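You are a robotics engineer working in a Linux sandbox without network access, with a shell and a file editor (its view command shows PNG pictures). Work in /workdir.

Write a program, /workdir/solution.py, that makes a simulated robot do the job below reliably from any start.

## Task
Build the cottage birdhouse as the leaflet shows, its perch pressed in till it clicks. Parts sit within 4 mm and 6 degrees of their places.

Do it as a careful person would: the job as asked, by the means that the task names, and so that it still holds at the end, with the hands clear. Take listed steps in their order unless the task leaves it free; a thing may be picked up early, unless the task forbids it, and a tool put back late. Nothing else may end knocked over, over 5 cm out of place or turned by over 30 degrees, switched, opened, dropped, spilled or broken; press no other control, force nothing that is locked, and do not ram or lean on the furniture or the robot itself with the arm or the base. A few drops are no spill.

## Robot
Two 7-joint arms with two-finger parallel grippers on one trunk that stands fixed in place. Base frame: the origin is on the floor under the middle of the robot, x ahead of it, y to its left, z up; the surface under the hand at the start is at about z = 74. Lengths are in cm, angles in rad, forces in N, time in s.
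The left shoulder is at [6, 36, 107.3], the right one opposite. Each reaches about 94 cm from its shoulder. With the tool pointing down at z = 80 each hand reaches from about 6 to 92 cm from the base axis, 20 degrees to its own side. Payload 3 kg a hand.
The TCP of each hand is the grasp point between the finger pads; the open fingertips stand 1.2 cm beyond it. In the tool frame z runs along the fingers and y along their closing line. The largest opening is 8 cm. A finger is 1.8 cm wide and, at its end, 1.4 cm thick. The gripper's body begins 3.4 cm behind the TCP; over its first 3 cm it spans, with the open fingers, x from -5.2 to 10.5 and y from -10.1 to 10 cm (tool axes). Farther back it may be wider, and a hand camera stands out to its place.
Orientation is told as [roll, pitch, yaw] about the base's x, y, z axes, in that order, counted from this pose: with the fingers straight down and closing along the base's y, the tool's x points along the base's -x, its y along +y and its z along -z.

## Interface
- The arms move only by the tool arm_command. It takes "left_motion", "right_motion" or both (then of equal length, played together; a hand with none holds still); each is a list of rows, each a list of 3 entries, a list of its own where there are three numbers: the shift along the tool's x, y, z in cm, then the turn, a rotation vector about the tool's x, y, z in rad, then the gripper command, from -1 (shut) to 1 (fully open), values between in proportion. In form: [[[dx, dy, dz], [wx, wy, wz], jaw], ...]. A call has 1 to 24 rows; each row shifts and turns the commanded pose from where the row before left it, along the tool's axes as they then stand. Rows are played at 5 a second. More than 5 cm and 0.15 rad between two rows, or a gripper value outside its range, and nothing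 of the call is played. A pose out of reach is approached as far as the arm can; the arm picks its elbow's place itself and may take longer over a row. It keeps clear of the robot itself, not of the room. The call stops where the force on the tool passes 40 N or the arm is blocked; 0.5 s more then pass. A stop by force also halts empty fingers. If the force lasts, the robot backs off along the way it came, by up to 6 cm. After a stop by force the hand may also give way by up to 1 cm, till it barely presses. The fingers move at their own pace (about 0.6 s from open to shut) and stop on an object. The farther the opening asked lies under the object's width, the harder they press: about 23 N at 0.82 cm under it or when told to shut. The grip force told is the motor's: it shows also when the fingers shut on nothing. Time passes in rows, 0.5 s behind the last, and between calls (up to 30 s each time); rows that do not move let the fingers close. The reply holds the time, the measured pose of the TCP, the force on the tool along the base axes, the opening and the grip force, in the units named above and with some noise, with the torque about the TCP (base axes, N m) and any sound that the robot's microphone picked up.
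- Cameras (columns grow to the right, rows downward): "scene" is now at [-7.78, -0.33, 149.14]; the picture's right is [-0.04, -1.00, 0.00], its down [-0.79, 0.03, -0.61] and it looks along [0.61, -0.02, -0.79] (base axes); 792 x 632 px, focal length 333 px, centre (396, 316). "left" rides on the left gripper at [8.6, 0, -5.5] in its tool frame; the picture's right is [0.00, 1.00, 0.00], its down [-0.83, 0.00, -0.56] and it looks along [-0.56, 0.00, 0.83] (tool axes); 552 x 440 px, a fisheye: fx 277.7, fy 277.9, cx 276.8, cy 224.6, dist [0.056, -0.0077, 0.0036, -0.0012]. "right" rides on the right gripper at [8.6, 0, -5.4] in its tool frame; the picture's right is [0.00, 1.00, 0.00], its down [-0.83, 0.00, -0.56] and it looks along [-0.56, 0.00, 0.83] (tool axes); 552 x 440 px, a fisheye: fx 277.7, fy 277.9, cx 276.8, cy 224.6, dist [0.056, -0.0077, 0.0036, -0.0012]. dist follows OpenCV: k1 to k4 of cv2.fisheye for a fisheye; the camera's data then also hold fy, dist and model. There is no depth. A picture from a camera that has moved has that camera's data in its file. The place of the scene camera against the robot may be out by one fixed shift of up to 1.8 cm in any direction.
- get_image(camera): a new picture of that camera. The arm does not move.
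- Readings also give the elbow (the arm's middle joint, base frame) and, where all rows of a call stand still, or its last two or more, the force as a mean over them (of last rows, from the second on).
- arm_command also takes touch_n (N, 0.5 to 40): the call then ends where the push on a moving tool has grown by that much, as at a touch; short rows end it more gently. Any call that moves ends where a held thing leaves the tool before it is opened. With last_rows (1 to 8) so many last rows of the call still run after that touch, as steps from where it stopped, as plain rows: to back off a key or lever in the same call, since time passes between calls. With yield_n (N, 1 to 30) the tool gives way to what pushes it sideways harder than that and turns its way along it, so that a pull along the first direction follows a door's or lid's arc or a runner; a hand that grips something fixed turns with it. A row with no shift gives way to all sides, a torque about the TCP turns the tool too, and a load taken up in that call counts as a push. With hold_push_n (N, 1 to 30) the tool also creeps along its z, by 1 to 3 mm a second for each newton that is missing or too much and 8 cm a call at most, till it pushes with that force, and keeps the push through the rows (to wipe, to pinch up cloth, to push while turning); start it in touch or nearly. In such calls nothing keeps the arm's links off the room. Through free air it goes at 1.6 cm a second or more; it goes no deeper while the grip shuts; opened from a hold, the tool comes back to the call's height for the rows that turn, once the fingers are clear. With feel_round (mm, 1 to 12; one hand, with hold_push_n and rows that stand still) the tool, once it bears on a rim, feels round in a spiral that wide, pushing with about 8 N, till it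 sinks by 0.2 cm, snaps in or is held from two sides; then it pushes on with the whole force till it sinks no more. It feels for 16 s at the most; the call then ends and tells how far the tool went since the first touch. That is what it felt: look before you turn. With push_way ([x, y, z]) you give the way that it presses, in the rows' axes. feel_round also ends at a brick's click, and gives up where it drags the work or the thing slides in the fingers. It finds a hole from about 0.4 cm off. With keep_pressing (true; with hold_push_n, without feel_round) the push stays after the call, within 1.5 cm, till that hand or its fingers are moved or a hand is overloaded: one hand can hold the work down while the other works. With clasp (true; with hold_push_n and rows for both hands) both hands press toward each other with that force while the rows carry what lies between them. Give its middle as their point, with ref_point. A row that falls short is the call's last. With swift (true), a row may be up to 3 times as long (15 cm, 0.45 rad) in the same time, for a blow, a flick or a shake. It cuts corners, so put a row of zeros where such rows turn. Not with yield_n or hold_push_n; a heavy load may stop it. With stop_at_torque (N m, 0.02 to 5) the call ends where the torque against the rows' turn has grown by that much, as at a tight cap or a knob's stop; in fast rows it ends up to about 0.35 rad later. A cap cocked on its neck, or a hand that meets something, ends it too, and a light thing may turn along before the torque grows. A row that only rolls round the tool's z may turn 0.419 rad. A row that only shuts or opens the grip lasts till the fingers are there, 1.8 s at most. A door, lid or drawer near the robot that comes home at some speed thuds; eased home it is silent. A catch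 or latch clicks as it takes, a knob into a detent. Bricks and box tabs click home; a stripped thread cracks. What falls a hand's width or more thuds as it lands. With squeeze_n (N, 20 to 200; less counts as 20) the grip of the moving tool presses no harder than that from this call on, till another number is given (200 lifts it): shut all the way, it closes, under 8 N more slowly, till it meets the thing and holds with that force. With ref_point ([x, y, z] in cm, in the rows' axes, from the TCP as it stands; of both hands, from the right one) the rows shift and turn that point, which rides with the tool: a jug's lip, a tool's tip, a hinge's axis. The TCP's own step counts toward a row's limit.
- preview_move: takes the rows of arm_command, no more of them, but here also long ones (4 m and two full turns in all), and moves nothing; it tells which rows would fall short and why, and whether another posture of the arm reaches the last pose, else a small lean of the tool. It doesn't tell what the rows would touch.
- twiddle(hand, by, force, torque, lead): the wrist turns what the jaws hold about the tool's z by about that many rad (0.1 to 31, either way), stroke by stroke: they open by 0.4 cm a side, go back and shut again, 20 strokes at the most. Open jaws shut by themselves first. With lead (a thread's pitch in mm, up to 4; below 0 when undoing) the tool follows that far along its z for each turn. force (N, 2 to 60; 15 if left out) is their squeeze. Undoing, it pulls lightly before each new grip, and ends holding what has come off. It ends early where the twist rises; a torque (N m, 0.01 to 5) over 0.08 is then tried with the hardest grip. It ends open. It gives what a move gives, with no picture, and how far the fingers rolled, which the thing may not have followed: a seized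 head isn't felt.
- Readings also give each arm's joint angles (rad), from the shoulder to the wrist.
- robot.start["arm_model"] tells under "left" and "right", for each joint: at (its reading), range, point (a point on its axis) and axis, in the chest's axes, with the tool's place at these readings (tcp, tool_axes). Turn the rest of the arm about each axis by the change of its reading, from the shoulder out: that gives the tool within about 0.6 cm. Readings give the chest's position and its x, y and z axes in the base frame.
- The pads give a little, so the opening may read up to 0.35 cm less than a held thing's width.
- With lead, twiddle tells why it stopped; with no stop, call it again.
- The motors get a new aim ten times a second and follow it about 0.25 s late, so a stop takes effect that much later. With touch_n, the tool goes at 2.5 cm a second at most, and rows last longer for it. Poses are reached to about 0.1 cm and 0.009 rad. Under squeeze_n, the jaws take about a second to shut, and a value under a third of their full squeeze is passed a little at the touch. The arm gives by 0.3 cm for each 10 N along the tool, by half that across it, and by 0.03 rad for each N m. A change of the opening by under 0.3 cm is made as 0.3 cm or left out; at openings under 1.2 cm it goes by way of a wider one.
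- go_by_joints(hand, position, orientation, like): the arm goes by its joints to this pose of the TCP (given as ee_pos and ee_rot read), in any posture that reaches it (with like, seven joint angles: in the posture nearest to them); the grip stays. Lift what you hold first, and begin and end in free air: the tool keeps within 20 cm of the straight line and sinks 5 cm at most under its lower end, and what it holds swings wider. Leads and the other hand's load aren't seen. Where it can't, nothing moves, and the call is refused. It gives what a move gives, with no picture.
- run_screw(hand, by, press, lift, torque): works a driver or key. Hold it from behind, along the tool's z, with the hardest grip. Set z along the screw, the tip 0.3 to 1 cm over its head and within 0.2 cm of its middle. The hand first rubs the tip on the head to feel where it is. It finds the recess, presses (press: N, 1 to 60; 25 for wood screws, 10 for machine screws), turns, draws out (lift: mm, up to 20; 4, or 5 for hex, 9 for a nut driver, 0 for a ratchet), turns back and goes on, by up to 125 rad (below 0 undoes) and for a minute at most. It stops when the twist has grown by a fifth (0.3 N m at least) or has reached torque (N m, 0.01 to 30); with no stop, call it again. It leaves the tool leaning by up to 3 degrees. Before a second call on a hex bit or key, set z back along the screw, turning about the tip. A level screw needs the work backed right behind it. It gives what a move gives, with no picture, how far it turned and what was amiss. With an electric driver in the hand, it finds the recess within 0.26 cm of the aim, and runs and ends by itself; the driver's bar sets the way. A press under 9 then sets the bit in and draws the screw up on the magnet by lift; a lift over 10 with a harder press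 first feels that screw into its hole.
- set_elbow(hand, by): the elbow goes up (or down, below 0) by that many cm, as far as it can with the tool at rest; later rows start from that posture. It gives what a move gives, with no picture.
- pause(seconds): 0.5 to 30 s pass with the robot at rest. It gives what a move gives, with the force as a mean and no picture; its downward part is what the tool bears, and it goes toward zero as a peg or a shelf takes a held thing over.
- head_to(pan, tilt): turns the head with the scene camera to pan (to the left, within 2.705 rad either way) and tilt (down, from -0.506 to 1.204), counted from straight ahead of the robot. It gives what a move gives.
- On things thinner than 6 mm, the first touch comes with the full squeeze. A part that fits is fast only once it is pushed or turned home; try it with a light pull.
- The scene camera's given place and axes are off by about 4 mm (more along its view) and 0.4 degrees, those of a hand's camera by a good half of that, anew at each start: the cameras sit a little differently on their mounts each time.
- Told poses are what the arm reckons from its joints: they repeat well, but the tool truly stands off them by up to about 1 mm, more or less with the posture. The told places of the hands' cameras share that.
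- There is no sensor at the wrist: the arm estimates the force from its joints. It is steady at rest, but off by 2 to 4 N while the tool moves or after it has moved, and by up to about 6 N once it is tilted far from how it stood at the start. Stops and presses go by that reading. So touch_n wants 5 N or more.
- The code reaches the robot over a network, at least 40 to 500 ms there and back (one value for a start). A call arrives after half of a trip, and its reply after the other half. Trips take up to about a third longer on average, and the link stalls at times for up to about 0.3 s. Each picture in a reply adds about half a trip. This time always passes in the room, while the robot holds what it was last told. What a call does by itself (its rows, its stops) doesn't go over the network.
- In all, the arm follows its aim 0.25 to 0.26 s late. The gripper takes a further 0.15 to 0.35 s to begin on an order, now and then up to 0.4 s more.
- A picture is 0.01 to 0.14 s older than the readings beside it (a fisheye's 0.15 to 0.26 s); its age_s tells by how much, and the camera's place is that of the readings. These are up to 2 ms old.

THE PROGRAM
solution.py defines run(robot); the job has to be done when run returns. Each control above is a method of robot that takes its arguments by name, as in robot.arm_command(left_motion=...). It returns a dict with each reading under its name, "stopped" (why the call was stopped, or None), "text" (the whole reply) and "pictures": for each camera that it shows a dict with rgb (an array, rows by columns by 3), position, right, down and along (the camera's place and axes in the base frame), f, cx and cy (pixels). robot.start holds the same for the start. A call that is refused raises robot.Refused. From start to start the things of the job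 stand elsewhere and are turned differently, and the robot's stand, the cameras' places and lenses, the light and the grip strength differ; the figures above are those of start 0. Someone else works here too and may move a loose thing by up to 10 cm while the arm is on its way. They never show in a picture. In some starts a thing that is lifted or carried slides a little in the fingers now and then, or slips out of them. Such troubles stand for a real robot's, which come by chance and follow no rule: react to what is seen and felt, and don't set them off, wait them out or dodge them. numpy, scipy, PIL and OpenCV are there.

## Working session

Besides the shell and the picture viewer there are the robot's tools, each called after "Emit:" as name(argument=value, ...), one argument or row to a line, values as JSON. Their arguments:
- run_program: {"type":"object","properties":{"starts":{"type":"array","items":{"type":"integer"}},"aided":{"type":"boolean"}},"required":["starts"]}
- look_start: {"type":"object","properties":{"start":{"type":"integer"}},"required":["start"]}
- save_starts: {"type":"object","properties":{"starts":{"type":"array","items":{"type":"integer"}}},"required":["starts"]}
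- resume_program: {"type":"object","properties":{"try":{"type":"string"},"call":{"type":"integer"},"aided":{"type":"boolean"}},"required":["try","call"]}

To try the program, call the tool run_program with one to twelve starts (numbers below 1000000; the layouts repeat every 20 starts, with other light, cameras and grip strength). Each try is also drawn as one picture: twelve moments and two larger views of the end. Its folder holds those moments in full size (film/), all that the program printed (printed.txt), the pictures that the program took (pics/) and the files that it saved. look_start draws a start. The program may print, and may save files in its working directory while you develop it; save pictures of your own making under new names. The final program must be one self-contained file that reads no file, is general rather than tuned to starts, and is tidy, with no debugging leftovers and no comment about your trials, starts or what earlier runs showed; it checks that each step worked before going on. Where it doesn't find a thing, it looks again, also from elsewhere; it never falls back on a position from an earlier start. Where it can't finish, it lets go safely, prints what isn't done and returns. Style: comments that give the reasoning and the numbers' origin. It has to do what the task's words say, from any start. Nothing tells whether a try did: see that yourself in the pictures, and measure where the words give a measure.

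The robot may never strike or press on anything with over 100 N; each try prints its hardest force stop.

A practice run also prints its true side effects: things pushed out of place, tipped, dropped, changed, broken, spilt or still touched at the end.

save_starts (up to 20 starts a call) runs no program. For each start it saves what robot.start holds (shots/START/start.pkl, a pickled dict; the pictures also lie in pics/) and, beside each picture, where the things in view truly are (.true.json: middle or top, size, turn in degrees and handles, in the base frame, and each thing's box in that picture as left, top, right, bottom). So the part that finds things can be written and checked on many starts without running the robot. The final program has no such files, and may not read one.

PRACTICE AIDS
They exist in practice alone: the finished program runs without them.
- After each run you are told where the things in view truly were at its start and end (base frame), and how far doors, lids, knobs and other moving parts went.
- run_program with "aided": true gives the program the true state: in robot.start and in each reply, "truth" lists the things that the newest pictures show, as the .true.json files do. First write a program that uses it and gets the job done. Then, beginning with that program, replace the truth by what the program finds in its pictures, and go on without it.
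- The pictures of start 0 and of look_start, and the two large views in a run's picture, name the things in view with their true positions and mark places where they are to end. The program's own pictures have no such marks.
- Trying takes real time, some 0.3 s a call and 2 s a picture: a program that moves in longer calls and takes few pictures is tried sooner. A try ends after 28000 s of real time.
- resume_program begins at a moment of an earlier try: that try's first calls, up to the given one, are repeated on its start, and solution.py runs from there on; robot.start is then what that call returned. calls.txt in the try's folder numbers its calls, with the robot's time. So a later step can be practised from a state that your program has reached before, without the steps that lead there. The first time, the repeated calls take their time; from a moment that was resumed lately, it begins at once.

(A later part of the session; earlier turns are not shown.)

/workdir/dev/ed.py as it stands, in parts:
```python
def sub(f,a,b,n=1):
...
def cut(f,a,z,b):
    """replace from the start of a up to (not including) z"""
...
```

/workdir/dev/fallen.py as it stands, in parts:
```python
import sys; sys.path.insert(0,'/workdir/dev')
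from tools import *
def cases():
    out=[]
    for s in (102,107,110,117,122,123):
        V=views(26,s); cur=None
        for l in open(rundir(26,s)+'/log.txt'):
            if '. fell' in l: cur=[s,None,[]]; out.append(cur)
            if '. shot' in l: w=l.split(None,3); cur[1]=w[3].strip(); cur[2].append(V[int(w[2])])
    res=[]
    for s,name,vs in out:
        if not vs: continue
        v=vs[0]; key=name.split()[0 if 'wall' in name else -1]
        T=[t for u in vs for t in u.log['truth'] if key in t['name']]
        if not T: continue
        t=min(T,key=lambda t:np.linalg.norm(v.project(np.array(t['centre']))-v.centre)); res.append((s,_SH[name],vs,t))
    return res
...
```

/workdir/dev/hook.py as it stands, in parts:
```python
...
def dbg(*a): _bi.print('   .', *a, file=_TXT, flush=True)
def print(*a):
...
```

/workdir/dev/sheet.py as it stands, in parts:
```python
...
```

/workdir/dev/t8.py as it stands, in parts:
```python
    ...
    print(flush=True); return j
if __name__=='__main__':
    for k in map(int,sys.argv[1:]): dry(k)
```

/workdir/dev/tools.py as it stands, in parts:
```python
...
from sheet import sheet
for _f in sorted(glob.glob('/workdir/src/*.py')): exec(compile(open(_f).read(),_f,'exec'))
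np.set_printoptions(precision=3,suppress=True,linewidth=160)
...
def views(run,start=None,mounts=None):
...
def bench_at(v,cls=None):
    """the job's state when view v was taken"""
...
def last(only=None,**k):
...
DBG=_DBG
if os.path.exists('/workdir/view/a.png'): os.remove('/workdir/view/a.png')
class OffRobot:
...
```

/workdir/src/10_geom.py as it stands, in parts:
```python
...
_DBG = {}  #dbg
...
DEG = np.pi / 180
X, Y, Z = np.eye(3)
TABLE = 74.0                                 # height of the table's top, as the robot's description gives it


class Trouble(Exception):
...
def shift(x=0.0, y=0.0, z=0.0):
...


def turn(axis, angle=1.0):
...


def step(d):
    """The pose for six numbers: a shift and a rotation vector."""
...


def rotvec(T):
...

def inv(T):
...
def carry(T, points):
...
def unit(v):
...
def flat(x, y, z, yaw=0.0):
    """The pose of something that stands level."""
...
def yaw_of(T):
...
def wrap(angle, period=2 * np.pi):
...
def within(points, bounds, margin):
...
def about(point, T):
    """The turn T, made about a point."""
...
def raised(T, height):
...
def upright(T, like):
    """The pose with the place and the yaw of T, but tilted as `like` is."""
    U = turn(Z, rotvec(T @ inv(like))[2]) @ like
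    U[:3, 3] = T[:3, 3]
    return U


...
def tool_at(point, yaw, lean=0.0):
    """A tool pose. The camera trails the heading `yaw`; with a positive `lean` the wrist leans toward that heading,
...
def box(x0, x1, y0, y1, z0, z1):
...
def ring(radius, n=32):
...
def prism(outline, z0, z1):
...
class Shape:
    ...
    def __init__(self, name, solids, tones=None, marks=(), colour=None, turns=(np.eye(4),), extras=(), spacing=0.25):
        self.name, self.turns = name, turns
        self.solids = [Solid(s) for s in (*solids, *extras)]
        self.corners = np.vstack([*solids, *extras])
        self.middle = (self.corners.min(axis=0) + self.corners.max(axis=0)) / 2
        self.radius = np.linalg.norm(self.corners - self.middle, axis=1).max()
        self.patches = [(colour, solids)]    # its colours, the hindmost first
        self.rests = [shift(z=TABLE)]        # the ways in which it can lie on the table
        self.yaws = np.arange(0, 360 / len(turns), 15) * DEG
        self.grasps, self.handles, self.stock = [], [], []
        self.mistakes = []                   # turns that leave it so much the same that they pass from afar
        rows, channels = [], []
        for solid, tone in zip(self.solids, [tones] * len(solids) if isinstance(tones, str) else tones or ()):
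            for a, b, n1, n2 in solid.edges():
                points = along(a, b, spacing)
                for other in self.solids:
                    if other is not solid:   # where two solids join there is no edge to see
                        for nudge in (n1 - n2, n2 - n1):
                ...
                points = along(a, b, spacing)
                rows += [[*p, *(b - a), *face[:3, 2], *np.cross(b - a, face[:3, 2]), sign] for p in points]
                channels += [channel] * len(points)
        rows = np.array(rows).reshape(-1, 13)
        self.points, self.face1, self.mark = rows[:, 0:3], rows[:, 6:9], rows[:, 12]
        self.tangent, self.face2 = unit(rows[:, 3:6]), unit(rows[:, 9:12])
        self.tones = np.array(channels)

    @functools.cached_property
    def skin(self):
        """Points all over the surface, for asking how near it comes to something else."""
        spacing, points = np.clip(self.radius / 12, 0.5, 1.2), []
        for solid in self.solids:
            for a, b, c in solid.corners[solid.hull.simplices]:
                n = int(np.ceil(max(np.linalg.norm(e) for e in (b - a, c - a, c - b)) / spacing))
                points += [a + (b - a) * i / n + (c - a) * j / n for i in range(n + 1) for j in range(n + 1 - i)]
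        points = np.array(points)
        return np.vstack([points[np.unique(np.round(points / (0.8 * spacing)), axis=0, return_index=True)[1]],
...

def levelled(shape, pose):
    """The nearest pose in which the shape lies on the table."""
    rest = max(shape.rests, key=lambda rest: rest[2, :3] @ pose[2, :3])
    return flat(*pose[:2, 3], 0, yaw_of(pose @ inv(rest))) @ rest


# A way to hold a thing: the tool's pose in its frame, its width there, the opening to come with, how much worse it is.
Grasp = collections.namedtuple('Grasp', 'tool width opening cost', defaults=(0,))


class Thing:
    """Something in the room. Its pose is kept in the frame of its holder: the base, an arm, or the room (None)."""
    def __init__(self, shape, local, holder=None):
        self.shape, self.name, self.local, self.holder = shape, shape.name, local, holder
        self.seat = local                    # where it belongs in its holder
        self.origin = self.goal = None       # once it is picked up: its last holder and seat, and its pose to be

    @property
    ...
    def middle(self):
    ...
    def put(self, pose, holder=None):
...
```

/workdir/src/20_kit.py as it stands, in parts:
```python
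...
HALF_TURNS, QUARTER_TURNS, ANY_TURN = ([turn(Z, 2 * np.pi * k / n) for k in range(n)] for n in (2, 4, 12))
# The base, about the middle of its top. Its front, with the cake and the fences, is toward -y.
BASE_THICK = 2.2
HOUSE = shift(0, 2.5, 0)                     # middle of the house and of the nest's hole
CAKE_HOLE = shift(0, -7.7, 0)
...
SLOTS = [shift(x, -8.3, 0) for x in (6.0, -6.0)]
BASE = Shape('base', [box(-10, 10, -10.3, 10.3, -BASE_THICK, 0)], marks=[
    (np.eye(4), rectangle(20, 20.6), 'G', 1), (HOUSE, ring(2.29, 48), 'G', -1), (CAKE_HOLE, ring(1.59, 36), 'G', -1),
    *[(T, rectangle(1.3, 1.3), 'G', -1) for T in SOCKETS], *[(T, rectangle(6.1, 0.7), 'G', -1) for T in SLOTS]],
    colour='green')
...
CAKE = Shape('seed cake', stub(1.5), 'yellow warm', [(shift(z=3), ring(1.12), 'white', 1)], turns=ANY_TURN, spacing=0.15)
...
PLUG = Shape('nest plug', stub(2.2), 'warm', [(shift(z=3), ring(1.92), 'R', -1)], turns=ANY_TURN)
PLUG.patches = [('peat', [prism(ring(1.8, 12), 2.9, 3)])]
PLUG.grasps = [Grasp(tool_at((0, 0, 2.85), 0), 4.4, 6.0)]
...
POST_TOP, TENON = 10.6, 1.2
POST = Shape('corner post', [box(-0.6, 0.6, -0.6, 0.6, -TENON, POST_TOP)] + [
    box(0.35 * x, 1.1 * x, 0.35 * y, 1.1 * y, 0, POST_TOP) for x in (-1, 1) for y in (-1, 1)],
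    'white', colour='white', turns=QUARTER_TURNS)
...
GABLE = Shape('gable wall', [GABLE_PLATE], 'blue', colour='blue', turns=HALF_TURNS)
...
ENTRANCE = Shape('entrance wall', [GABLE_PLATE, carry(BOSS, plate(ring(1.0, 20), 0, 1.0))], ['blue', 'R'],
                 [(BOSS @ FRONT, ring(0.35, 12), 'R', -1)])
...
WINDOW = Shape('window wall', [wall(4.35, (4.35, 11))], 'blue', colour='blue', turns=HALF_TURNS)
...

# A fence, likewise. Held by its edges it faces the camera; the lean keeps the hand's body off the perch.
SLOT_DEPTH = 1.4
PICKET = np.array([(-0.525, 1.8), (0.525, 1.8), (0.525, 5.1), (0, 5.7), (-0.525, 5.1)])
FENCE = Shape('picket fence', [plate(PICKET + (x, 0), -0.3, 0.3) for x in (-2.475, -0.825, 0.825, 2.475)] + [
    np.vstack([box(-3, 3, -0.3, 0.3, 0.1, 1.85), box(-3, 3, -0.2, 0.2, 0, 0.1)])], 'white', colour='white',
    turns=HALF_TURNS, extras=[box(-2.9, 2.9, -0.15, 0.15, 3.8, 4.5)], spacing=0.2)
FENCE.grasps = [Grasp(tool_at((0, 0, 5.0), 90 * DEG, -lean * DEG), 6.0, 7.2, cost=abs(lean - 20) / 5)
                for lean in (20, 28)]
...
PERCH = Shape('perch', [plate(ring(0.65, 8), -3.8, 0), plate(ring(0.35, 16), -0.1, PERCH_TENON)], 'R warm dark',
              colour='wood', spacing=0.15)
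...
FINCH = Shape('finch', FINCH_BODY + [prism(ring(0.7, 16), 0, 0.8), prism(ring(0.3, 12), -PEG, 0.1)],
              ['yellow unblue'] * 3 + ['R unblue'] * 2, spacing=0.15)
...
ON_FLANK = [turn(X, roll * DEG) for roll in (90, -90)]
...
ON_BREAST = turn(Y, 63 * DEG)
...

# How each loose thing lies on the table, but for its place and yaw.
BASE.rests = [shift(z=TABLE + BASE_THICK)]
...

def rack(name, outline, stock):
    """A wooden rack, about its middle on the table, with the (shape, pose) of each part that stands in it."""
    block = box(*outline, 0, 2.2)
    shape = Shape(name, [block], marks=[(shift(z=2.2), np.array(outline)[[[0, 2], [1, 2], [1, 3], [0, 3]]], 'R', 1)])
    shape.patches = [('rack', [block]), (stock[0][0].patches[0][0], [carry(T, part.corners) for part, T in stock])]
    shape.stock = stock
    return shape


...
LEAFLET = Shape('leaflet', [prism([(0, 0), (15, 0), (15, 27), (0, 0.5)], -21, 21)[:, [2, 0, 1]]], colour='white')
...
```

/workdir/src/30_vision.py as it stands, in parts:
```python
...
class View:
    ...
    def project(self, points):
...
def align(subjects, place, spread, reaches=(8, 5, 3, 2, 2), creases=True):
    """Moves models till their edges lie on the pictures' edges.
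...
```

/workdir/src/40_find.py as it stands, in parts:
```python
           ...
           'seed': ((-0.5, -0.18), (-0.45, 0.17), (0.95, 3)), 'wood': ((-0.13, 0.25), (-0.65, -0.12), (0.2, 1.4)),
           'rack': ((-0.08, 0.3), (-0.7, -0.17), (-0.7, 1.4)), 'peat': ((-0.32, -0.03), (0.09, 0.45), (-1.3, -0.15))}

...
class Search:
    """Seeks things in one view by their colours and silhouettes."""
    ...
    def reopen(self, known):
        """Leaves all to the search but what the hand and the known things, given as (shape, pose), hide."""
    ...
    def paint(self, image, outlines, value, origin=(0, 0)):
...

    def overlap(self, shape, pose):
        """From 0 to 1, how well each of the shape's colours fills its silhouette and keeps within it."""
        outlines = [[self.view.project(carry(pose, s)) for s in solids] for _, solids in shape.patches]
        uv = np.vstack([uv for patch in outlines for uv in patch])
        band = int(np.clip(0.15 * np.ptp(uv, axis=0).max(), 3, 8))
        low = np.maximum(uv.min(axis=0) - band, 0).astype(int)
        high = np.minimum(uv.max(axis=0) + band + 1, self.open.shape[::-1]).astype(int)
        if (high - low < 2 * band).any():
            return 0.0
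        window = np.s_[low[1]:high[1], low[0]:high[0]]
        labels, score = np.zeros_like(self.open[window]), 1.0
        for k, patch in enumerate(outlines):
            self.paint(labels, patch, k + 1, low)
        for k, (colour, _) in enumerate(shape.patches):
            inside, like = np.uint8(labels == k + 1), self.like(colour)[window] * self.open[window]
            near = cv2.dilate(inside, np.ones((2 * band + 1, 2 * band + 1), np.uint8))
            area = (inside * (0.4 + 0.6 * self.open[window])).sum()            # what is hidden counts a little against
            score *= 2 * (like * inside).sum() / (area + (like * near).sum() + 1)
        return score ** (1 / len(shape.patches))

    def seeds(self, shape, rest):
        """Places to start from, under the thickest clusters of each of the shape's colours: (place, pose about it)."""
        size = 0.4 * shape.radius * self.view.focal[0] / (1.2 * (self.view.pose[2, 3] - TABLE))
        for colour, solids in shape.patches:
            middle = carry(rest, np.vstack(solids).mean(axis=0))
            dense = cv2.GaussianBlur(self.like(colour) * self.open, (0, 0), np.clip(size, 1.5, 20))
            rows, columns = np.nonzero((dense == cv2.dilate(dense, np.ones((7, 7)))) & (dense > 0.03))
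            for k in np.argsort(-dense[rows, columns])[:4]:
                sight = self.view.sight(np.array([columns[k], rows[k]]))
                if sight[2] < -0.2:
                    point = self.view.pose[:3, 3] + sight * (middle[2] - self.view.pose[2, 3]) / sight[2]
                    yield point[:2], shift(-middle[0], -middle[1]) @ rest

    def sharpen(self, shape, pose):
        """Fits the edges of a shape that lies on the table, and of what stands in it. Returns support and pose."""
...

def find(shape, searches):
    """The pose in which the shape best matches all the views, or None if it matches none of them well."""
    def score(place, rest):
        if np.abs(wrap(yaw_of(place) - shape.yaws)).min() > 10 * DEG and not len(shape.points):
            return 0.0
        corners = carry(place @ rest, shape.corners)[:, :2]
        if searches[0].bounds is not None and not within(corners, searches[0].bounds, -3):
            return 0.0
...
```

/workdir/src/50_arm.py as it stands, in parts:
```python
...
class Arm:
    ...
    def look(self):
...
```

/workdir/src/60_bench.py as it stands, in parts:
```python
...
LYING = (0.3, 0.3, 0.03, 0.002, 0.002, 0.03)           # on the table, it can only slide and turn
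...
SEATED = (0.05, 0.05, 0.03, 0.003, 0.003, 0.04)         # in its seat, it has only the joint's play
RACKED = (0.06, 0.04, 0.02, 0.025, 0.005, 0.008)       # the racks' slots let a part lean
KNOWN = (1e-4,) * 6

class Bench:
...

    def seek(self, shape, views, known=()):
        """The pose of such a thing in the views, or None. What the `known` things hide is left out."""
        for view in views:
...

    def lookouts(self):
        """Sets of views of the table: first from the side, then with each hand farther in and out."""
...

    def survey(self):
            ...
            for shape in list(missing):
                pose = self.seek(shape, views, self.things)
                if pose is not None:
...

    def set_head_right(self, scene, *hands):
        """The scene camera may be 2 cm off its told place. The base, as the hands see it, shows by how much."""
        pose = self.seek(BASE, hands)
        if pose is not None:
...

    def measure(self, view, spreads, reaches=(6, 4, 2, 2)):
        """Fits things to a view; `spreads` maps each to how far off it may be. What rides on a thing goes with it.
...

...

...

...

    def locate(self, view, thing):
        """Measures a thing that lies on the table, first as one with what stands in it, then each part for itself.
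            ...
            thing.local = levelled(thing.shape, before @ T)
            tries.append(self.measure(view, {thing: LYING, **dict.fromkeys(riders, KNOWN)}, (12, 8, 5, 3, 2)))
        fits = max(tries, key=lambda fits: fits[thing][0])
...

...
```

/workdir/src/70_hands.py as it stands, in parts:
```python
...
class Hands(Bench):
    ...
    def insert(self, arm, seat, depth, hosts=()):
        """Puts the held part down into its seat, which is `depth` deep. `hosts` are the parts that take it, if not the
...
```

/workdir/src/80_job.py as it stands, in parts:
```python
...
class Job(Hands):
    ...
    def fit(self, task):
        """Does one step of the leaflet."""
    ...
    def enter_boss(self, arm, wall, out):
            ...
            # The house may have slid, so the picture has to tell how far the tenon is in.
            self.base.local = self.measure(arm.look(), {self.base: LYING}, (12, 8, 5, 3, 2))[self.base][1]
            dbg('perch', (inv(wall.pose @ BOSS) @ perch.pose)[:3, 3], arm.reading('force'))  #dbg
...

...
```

```bash
cd /workdir && cat dev/ed.py && cat > /tmp/e1.py <<'E'
exec(open('/workdir/dev/ed.py').read())
# ---- geometry
sub('10',"""        self.rests = [shift(z=TABLE)]        # the ways in which it can lie on the table
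        self.yaws = np.arange(0, 360 / len(turns), 15) * DEG
""","""        self.rests = [self.resting(np.eye(4))]                     # how it lies on the table, but for place and yaw
        self.falls = []                      # and how else it may lie after a fall
        self.yaws = np.arange(0, 360 / len(turns), 15) * DEG
""")
sub('10',"""    @functools.cached_property
    def skin""","""    def resting(self, T):
        return raised(T, TABLE - carry(T, self.corners)[:, 2].min())

    @functools.cached_property
    def skin""")
cut('10',"def levelled(","# A way to hold","""def levelled(shape, pose):
    \"\"\"The nearest pose in which the shape lies on the table, the base or a rack. If that is 5 mm off or more, it leans
    on something, and the pose is left as it is.\"\"\"
    poses = [flat(*pose[:2, 3], height, rotvec(pose @ inv(rest @ T))[2]) @ rest @ T
             for rest in shape.rests + shape.falls for T in shape.turns for height in (0, BLOCK)]
    errors = [np.abs(carry(T - pose, shape.corners)).max() for T in poses]
    return poses[np.argmin(errors)] if min(errors) < 0.5 else pose


""")
sub('10',"""    U = turn(Z, rotvec(T @ inv(like))[2]) @ like
""","""    U = turn(Z, yaw_of(T @ inv(like))) @ like
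""")
sub('10',"rotvec(pose @ inv(rest @ T))[2]","yaw_of(pose @ inv(rest @ T))")
sub('10',"""as the robot's description gives it
""","""as the robot's description gives it
BLOCK = 2.2                                  # thickness of the base and of the racks
""")
sub('10',"""        self.origin = self.goal = None       # once it is picked up: its last holder and seat, and its pose to be
""","""        self.goal = None                     # once it is picked up, its pose to be
""")
# ---- kit
sub('20',"BASE_THICK = 2.2\n","")
sub('20',"-BASE_THICK, 0)","-BLOCK, 0)")
sub('20',"PLUG.patches = [('peat',","PLUG.patches = [('cork', [prism(ring(2.2, 12), 0, 3)]), ('peat',")
sub('20',"tool_at((0, 0, 5.0), 90 * DEG","tool_at((0, 0, 4.7), 90 * DEG")
sub('20',"the lean keeps the hand's body off the perch.\n","the lean keeps the hand's body off the perch, and\n# the inner finger stays 2.5 mm above the cake.\n")
cut('20',"# How each loose thing lies","def rack(","""FINCH.rests = [FINCH.resting(T) for T in ON_FLANK] + [shift(z=TABLE + 1.1) @ ON_BREAST]
FINCH.mistakes = [about((0, 0, 1.85), turn(axis, np.pi)) for axis in (X, Y, Z)]
PERCH.mistakes = [about((0, y, 0), turn(Z, np.pi)) for y in (-1.5, -1.9)]
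CAKE.mistakes = PLUG.mistakes = [about((0, 0, 1.5), turn(Y, np.pi))]
POST.mistakes = [about((0, 0, POST_TOP / 2), turn(Y, np.pi))]
for part, tumbles in ((CAKE, (2 * Y, 4 * Y)), (PLUG, (2 * Y, 4 * Y)), (POST, (2 * Y, 4 * Y)), (FENCE, (2 * X, 2 * Y)),
                      (WINDOW, (2 * X, 2 * Y, 4 * Y)), (GABLE, (2 * X, 2 * Y)), (ENTRANCE, (-2 * X, 2 * X, 2 * Y, -2 * Y))):
    part.falls = [part.resting(turn(axis, 45 * DEG)) for axis in tumbles]


""")
sub('20',"block = box(*outline, 0, 2.2)","block = box(*outline, 0, BLOCK)")
sub('20',"shift(z=2.2)","shift(z=BLOCK)")
# ---- find
sub('40',"""           'rack': (""","""           'cork': ((-0.1, 0.33), (-0.85, -0.16), (-1.5, 1.3)),
           'rack': (""")
cut('40',"    def overlap(","    def seeds(","""    def overlap(self, shape, pose):
        \"\"\"From 0 to 1, how well each of the shape's colours fills its silhouette and keeps within it. A second colour
        lies on top of the first, so it counts as far as the shape is seen from above.\"\"\"
        above = np.clip((unit(carry(inv(pose), self.view.pose[:3, 3]) - shape.middle)[2] - 0.1) / 0.3, 0, 1)
        patches = shape.patches if above else shape.patches[:1]
        outlines = [[self.view.project(carry(pose, s)) for s in solids] for _, solids in patches]
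        uv = np.vstack([uv for patch in outlines for uv in patch])
        band = int(np.clip(0.15 * np.ptp(uv, axis=0).max(), 3, 8))
        low = np.maximum(uv.min(axis=0) - band, 0).astype(int)
        high = np.minimum(uv.max(axis=0) + band + 1, self.open.shape[::-1]).astype(int)
        if (high - low < 2 * band).any():
            return 0.0
        window = np.s_[low[1]:high[1], low[0]:high[0]]
        labels, shares, weights = np.zeros_like(self.open[window]), [], np.array([1, above][:len(patches)])
        for k, patch in enumerate(outlines):
            self.paint(labels, patch, k + 1, low)
        for k, (colour, _) in enumerate(patches):
            inside, like = np.uint8(labels == k + 1), self.like(colour)[window] * self.open[window]
            near = cv2.dilate(inside, np.ones((2 * band + 1, 2 * band + 1), np.uint8))
            area = (inside * (0.4 + 0.6 * self.open[window])).sum()            # what is hidden counts a little against
            shares.append(2 * (like * inside).sum() / (area + (like * near).sum() + 1))
        return np.prod(np.power(shares, weights / weights.sum()))

""")
sub('40',"yield point[:2], shift(-middle[0], -middle[1]) @ rest","yield point, shift(*-middle) @ rest")
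s=open('/workdir/src/40_find.py').read(); s=s[:s.index('def find(')]+'''def agreement(shape, searches, place, rest):
    """How well the shape's silhouettes agree with all the views, from 0 to 1."""
    if shape is LEAFLET and np.abs(wrap(yaw_of(place) - shape.yaws)).min() > 10 * DEG:
        return 0.0
    if searches[0].bounds is not None and not within(carry(place @ rest, shape.corners)[:, :2], searches[0].bounds, -3):
        return 0.0
    return np.sqrt(np.mean([search.overlap(shape, place @ rest) ** 2 for search in searches]))


def climb(shape, searches, place, rest, freedoms):
    """Moves `place` along and about some of its six axes to where the agreement peaks: (agreement, place, rest)."""
    best, axes = agreement(shape, searches, place, rest), np.diag([1.0] * 3 + [1 / shape.radius] * 3)[list(freedoms)]
    # The longest stride is about the pitch of a rack, where the agreement has false peaks.
    for stride in np.array([0.45, 0.16, 0.08, 0.04, 0.45, 0.08, 0.04, 0.02]) * max(shape.radius, 4):
        for _ in range(6):
            better, moved = max(((agreement(shape, searches, place @ step(d), rest), place @ step(d))
                                 for d in stride * np.vstack([axes, -axes])), key=lambda m: m[0])
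            if better <= best:
                break
            best, place = better, moved
    return best, place, rest


def candidates(shape, searches, rests, count):
    """Where the shape may lie in one of these ways, the likeliest first: (agreement, place, pose about that place)."""
    starts = []
    for point, rest in (seed for search in searches for rest in rests for seed in search.seeds(shape, rest)):
        tries = [flat(*point, yaw) for yaw in (shape.yaws if abs(rest[2, 2]) > 0.99 else np.arange(0, 360, 15) * DEG)]
        starts += sorted(((agreement(shape, searches, place, rest), place, rest) for place in tries),
                         key=lambda t: -t[0])[:3]
    return sorted((climb(shape, searches, place, rest, (0, 1, 5))
                   for best, place, rest in sorted(starts, key=lambda t: -t[0])[:count] if best), key=lambda t: -t[0])


def find(shape, searches):
    """The pose in which the shape, lying as it was laid out, best matches all the views; None if it matches none well."""
    for _, place, rest in candidates(shape, searches, shape.rests, 10)[:1]:
        search = max(searches, key=lambda s: s.overlap(shape, place @ rest))
        overlap = search.overlap(shape, place @ rest)
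        if overlap < 0.45 or shape is LEAFLET:
            return place @ rest if overlap >= 0.45 else None
        # Some silhouettes hardly change with a quarter or half turn, as the base's and the perch's. The edges decide.
        tries = [place @ T @ rest for T in QUARTER_TURNS if search.overlap(shape, place @ T @ rest) > 0.8 * overlap]
        return max((search.sharpen(shape, T) for T in tries), key=lambda t: t[0])[1]
    return None


def find_fallen(shape, searches):
    """Poses in which a shape may have come to rest after a fall: for each of its sides the best at which it lies on
    the table, the best on the base or a rack, and the one that it reaches from there if it is free to lean."""
    found = [best for rest in shape.rests + shape.falls for height in (0, BLOCK)
             for best in candidates(shape, searches, [raised(rest, height)], 3)[:1]]
    found = sorted(found, key=lambda t: -t[0])[:5]
    found += [climb(shape, searches, place, rest, range(6)) for _, place, rest in found]
    return [place @ rest for best, place, rest in found if best > 0.75 * max(f[0] for f in found)]
'''
open('/workdir/src/40_find.py','w').write(s)
# ---- bench: measure over several views
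cut('60',"    def measure(","    def locate(",'''    def measure(self, views, spreads, reaches=(6, 4, 2, 2)):
        """Fits things to views; `spreads` maps each to how far off it may be. What rides on a thing goes with it.
        Returns for each the share of its edges that the two best views bear out, and its new pose in its holder."""
        things = list(spreads)
        frames = [np.eye(4) if thing.holder in self.arms else
                  shift(*carry(thing.local, (0, 0, 0) if thing.holder else thing.shape.middle)) for thing in things]

        def local(thing, x):
            if thing not in spreads:
                return thing.local
            k = things.index(thing)
            return frames[k] @ step(x[6 * k:6 * k + 6]) @ inv(frames[k]) @ thing.local

        def pose(thing, x, view):
            if thing.holder in self.arms:
                return (view.tool if thing.holder is view.arm else thing.holder.pose) @ local(thing, x)
            return local(thing, x) if thing.holder is None else pose(thing.holder, x, view) @ local(thing, x)

        def screens(thing, view):
            eye, still = view.pose[:3, 3], np.zeros(6 * len(things))
            far = np.linalg.norm(thing.middle - eye) + thing.shape.radius
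            return view.screens + [(other.shape, pose(other, still, view)) for other in self.things if other is not thing
                                   and np.linalg.norm(other.middle - eye) - other.shape.radius < far]

        pairs = list(itertools.product(things, views))
        x, support = align([(view, thing.shape, screens(thing, view)) for thing, view in pairs],
                           lambda x: [inv(view.pose) @ pose(thing, x, view) for thing, view in pairs],
                           np.concatenate(list(spreads.values())), reaches)
        support = np.sort(support.reshape(len(things), -1))[:, -2:].mean(axis=1)
        len(things) > 1 and dbg('fit', getattr(views[0], 'n', ''), *[f'| {t.name} {s:.2f} ' + ' '.join('%.2f' % v for v in x[6 * k:6 * k + 3]) + ' r ' + ' '.join('%d' % (1e3 * v) for v in x[6 * k + 3:6 * k + 6]) for k, (t, s) in enumerate(zip(things, support)) if spreads[t] is not KNOWN and (k < 2 or len(things) < 5 or s < .6)])  #dbg
        return {thing: (support[k], local(thing, x)) for k, thing in enumerate(things)}

    def searches(self, views, known):
        """The views, ready for a search by colours that leaves out what the `known` things hide."""
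        for view in views:
            view.search = view.search or Search(view, self.table)
            view.search.reopen([(thing.shape, thing.pose) for thing in known])
        return [view.search for view in views]

    def lookalikes(self, thing):
        """The other things whose colours could pass for this one's."""
        def tints(shape):
            return {'wood' if colour in ('cork', 'rack') else colour for colour, _ in shape.patches[:2 - bool(shape.stock)]}
        return [other for other in self.things
                if other is not thing and (other.shape is LEAFLET or tints(other.shape) & tints(thing.shape))]

    def identify(self, thing, views):
        """Seeks a thing however it lies. Returns the support of its edges, the agreement of its colours, and its pose."""
        searches, fits = self.searches(views, self.lookalikes(thing)), [(0, 0, 0, None)]
        before = thing.local, thing.holder
        for guess in find_fallen(thing.shape, searches):
            for T in [np.eye(4)] + thing.shape.mistakes:
                thing.put(guess @ T)
                pose = levelled(thing.shape, self.measure(views, {thing: TUMBLED}, (8, 5, 3, 2))[thing][1])
                thing.put(pose)
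                support, pose = self.measure(views, {thing: LYING}, (3, 2))[thing]
                colours = agreement(thing.shape, searches, pose, np.eye(4))
                fits.append((support + colours + 0.1 * (levelled(thing.shape, pose) is not pose), support, colours, pose))
        thing.local, thing.holder = before
        _DBG['fits'] = fits  #dbg
        return max(fits, key=lambda fit: fit[0])[1:]

''')
cut('60',"    def seek(","    def lookouts(","")
sub('60',"self.seek(shape, views, self.things)","find(shape, self.searches(views, self.things))")
sub('60',"self.seek(BASE, hands)","find(BASE, self.searches(hands, ()))")
sub('60',"KNOWN = (","TUMBLED = (0.4, 0.4, 0.4, 0.1, 0.1, 0.1)               # after a fall, it may lean any way\nKNOWN = (")
import re,glob
for f in glob.glob('/workdir/src/*.py'):
    s=open(f).read(); s=s.replace('self.measure(view, ','self.measure([view], ').replace('self.measure(arm.look(), ','self.measure([arm.look()], '); open(f,'w').write(s)
E
python3 /tmp/e1.py && cat > dev/t10.py <<'E'
import sys; sys.path.insert(0,'/workdir/dev')
from fallen import *
import tools, multiprocessing as mp
tools.dbg=lambda *a:0
C=cases()
def one(i):
    s,sh,vs,t=C[i]; b=bench_at(vs[0]); c=np.array(t['centre'])
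    for v in vs: v.arm=getattr(b,v.side)
    th=Thing(sh,shift(*c)); b.things.append(th); t0=time.time()
    su,co,P=b.identify(th,vs)
    if P is None: return f'{i} {sh.name[-6:]} NONE', None
    key=sh.name.split()[0 if 'wall' in sh.name else -1]; m=carry(P,sh.middle)
    t=min([t for u in vs for t in u.log['truth'] if key in t['name']],key=lambda t:np.linalg.norm(m-t['centre']))
    e=np.linalg.norm(m-t['centre']); tilt=np.arccos(np.clip(P[2,2] if 'wall' not in sh.name else P[2,1],-1,1))/DEG
    th.put(P); b.measure(vs,{th:KNOWN},(2,)); 
    return f"{i} {key} v{len(vs)} s{su:.2f} c{co:.2f} e{e:.1f} t{tilt:.0f}/{t['tilt']}{' L' if levelled(sh,P) is not P else ''} {time.time()-t0:.0f}s", [cv2.resize(last([k],k=300,pad=14),(200,200)) for k in range(len(vs))]
if __name__=='__main__':
    cv2.setNumThreads(1); I=[int(a) for a in sys.argv[1:]] or range(len(C))
    with mp.Pool() as p: R=p.map(one,I,1)
    print('; '.join(r[0] for r in R))
    if sys.argv[1:]:
        ims=[np.vstack((r[1]+[r[1][0]*0]*3)[:2]) for r in R if r[1]]; cv2.imwrite('/workdir/view/a.png',np.hstack(ims))
E
nproc; OMP_NUM_THREADS=1 OPENBLAS_NUM_THREADS=1 python3 dev/t10.py
```

```text
def sub(f,a,b,n=1):
    f='/workdir/src/'+[x for x in __import__('os').listdir('/workdir/src') if x.startswith(f)][0]
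    s=open(f).read(); assert s.count(a)>=1,(f,a); open(f,'w').write(s.replace(a,b,n))
def cut(f,a,z,b):
    """replace from the start of a up to (not including) z"""
    f='/workdir/src/'+[x for x in __import__('os').listdir('/workdir/src') if x.startswith(f)][0]
    s=open(f).read(); i=s.index(a); j=len(s) if z is None else s.index(z,i); open(f,'w').write(s[:i]+b+s[j:])
2
0 fence v2 s0.91 c0.95 e0.1 t117/117 2s; 1 post v3 s0.96 c0.91 e0.1 t0/0 L 4s; 2 gable v3 s1.00 c0.99 e0.1 t0/180 L 2s; 3 plug v3 s0.83 c0.67 e0.0 t0/0 L 3s; 4 entrance v3 s0.98 c0.77 e33.5 t0/123 3s; 5 cake v3 s0.98 c0.88 e0.1 t90/90 L 2s; 6 fence v2 s0.93 c0.95 e0.0 t90/90 L 2s; 7 fence v3 s0.88 c0.90 e0.1 t90/90 L 4s; 8 post v3 s0.98 c0.90 e0.1 t0/0 L 4s; 9 gable v3 s0.90 c0.94 e0.2 t180/178 L 3s; 10 plug v3 s0.29 c0.42 e10.2 t93/0 2s; 11 window v3 s1.00 c0.94 e0.0 t0/180 L 3s; 12 cake v3 s0.89 c0.75 e0.2 t0/0 L 2s; 13 fence v3 s0.90 c0.91 e0.1 t90/90 L 4s; 14 fence v3 s0.75 c0.85 e0.1 t0/180 L 3s; 15 post v3 s0.84 c0.95 e0.1 t90/90 L 4s; 16 gable v3 s1.00 c0.99 e0.2 t180/180 L 2s; 17 plug v3 s0.59 c0.93 e0.0 t180/180 L 3s; 18 entrance v3 s0.53 c0.92 e4.1 t180/170 L 3s; 19 window v3 s0.99 c0.94 e0.1 t0/0 L 3s; 20 cake v3 s0.93 c0.77 e0.2 t90/90 L 2s; 21 fence v3 s0.83 c0.87 e0.1 t90/90 L 3s; 22 fence v3 s0.93 c0.94 e0.1 t90/90 L 3s; 23 plug v3 s0.84 c0.65 e0.0 t0/0 L 3s; 24 cake v3 s0.99 c0.96 e0.1 t180/180 L 2s; 25 fence v3 s0.94 c0.96 e0.1 t90/90 L 4s; 26 fence v2 s0.90 c0.93 e0.1 t0/0 L 2s; 27 post v3 s0.87 c0.92 e0.2 t73/71 4s; 28 gable v3 s0.91 c0.99 e0.1 t18/163 2s; 29 plug v3 s0.82 c0.50 e0.1 t0/0 L 3s; 30 entrance v3 s0.99 c0.99 e19.6 t18/12 4s; 31 window v2 s0.89 c0.94 e0.2 t2/0 2s; 32 cake v3 s0.95 c0.89 e0.1 t90/90 L 2s; 33 fence v3 s0.91 c0.91 e0.1 t0/0 L 4s; 34 fence v3 s0.90 c0.94 e0.2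 t90/90 L 4s; 35 post v2 s0.92 c0.96 e0.2 t90/90 L 3s; 36 gable v3 s0.89 c0.96 e0.0 t15/165 3s; 37 plug v3 s0.64 c0.88 e0.1 t180/180 L 3s; 38 window v3 s0.61 c0.79 e6.9 t94/88 3s; 39 cake v3 s0.90 c0.84 e0.2 t0/0 L 2s; 40 fence v3 s0.78 c0.93 e0.1 t90/90 L 4s
```

```bash
cd /workdir && cat > dev/t11.py <<'E'
# support and colours of each part in the views just before a pick and just after a release
import sys; sys.path.insert(0,'/workdir/dev')
from tools import *
import tools,re
tools.dbg=lambda *a:0
res={}
for d in sorted(glob.glob('/workdir/runs/025*'))+sorted(glob.glob('/workdir/runs/024*')):
    run,s=int(d.split('/')[-1][:3]),int(d.split('start')[1]); V=views(run,s); L=open(d+'/log.txt').read().split('\n')
    for i,l in enumerate(L):
        if '. rel ' in l or 'heard: snap' in l or (s==117 and 'call 566' in l):
            n=next((int(re.search(r'fit (\d+)',x).group(1)) for x in L[i:] if '. fit' in x),None)
            if n is None: continue
            v=V[n]; b=bench_at(v); prev=bench_at(V[n-1])
            k=[j for j,t in enumerate(prev.things) if t.holder in prev.arms] or [j for j,t in enumerate(b.things) if t.shape is FENCE and t.holder is b.base][-1:]
            th=b.things[k[0]]
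            if th.holder is not b.base: continue
            b.locate(v,b.base); su=b.measure([v],{th:SEATED},(3,2))[th][0]
            S=b.searches([v],b.lookalikes(th)); c=agreement(th.shape,S,th.pose,np.eye(4))
            res.setdefault(th.name,[]).append(f'{su:.2f}/{c:.2f}'.replace('0.','.'))
for k,v in res.items(): print(k,' '.join(v))
E
python3 dev/t11.py
```

```text
seed cake .78/.79 .78/.77 .80/.74 .74/.79 .85/.82 .82/.81
nest plug .96/.58 .94/.60 .94/.70 .96/.38 .94/.32 .97/.60
corner post .99/.89 .97/.87 .99/.92 .98/.85 .98/.92 .98/.92 .99/.92 .97/.88 .99/.93 .98/.91 .99/.95 .98/.93 .99/.93 .98/.91 .99/.93 .98/.85 .99/.89 .98/.90 .99/.91 .98/.89
gable wall .89/.82 1.00/.84 .95/.85 .92/.87
window wall .98/.76 1.00/.84 1.00/.75 1.00/.86 .99/.74 1.00/.87 .99/.76 .95/.86
entrance wall .94/.85 .99/.85 .97/.88 .98/.86
perch .88/.00 .90/.02 .87/.00
picket fence .79/.71 .80/.37 .83/.77 .41/.00 .82/.76 .86/.76
roof .88/.91 .83/.92 .81/.92
finch .81/.00 .80/.00
```

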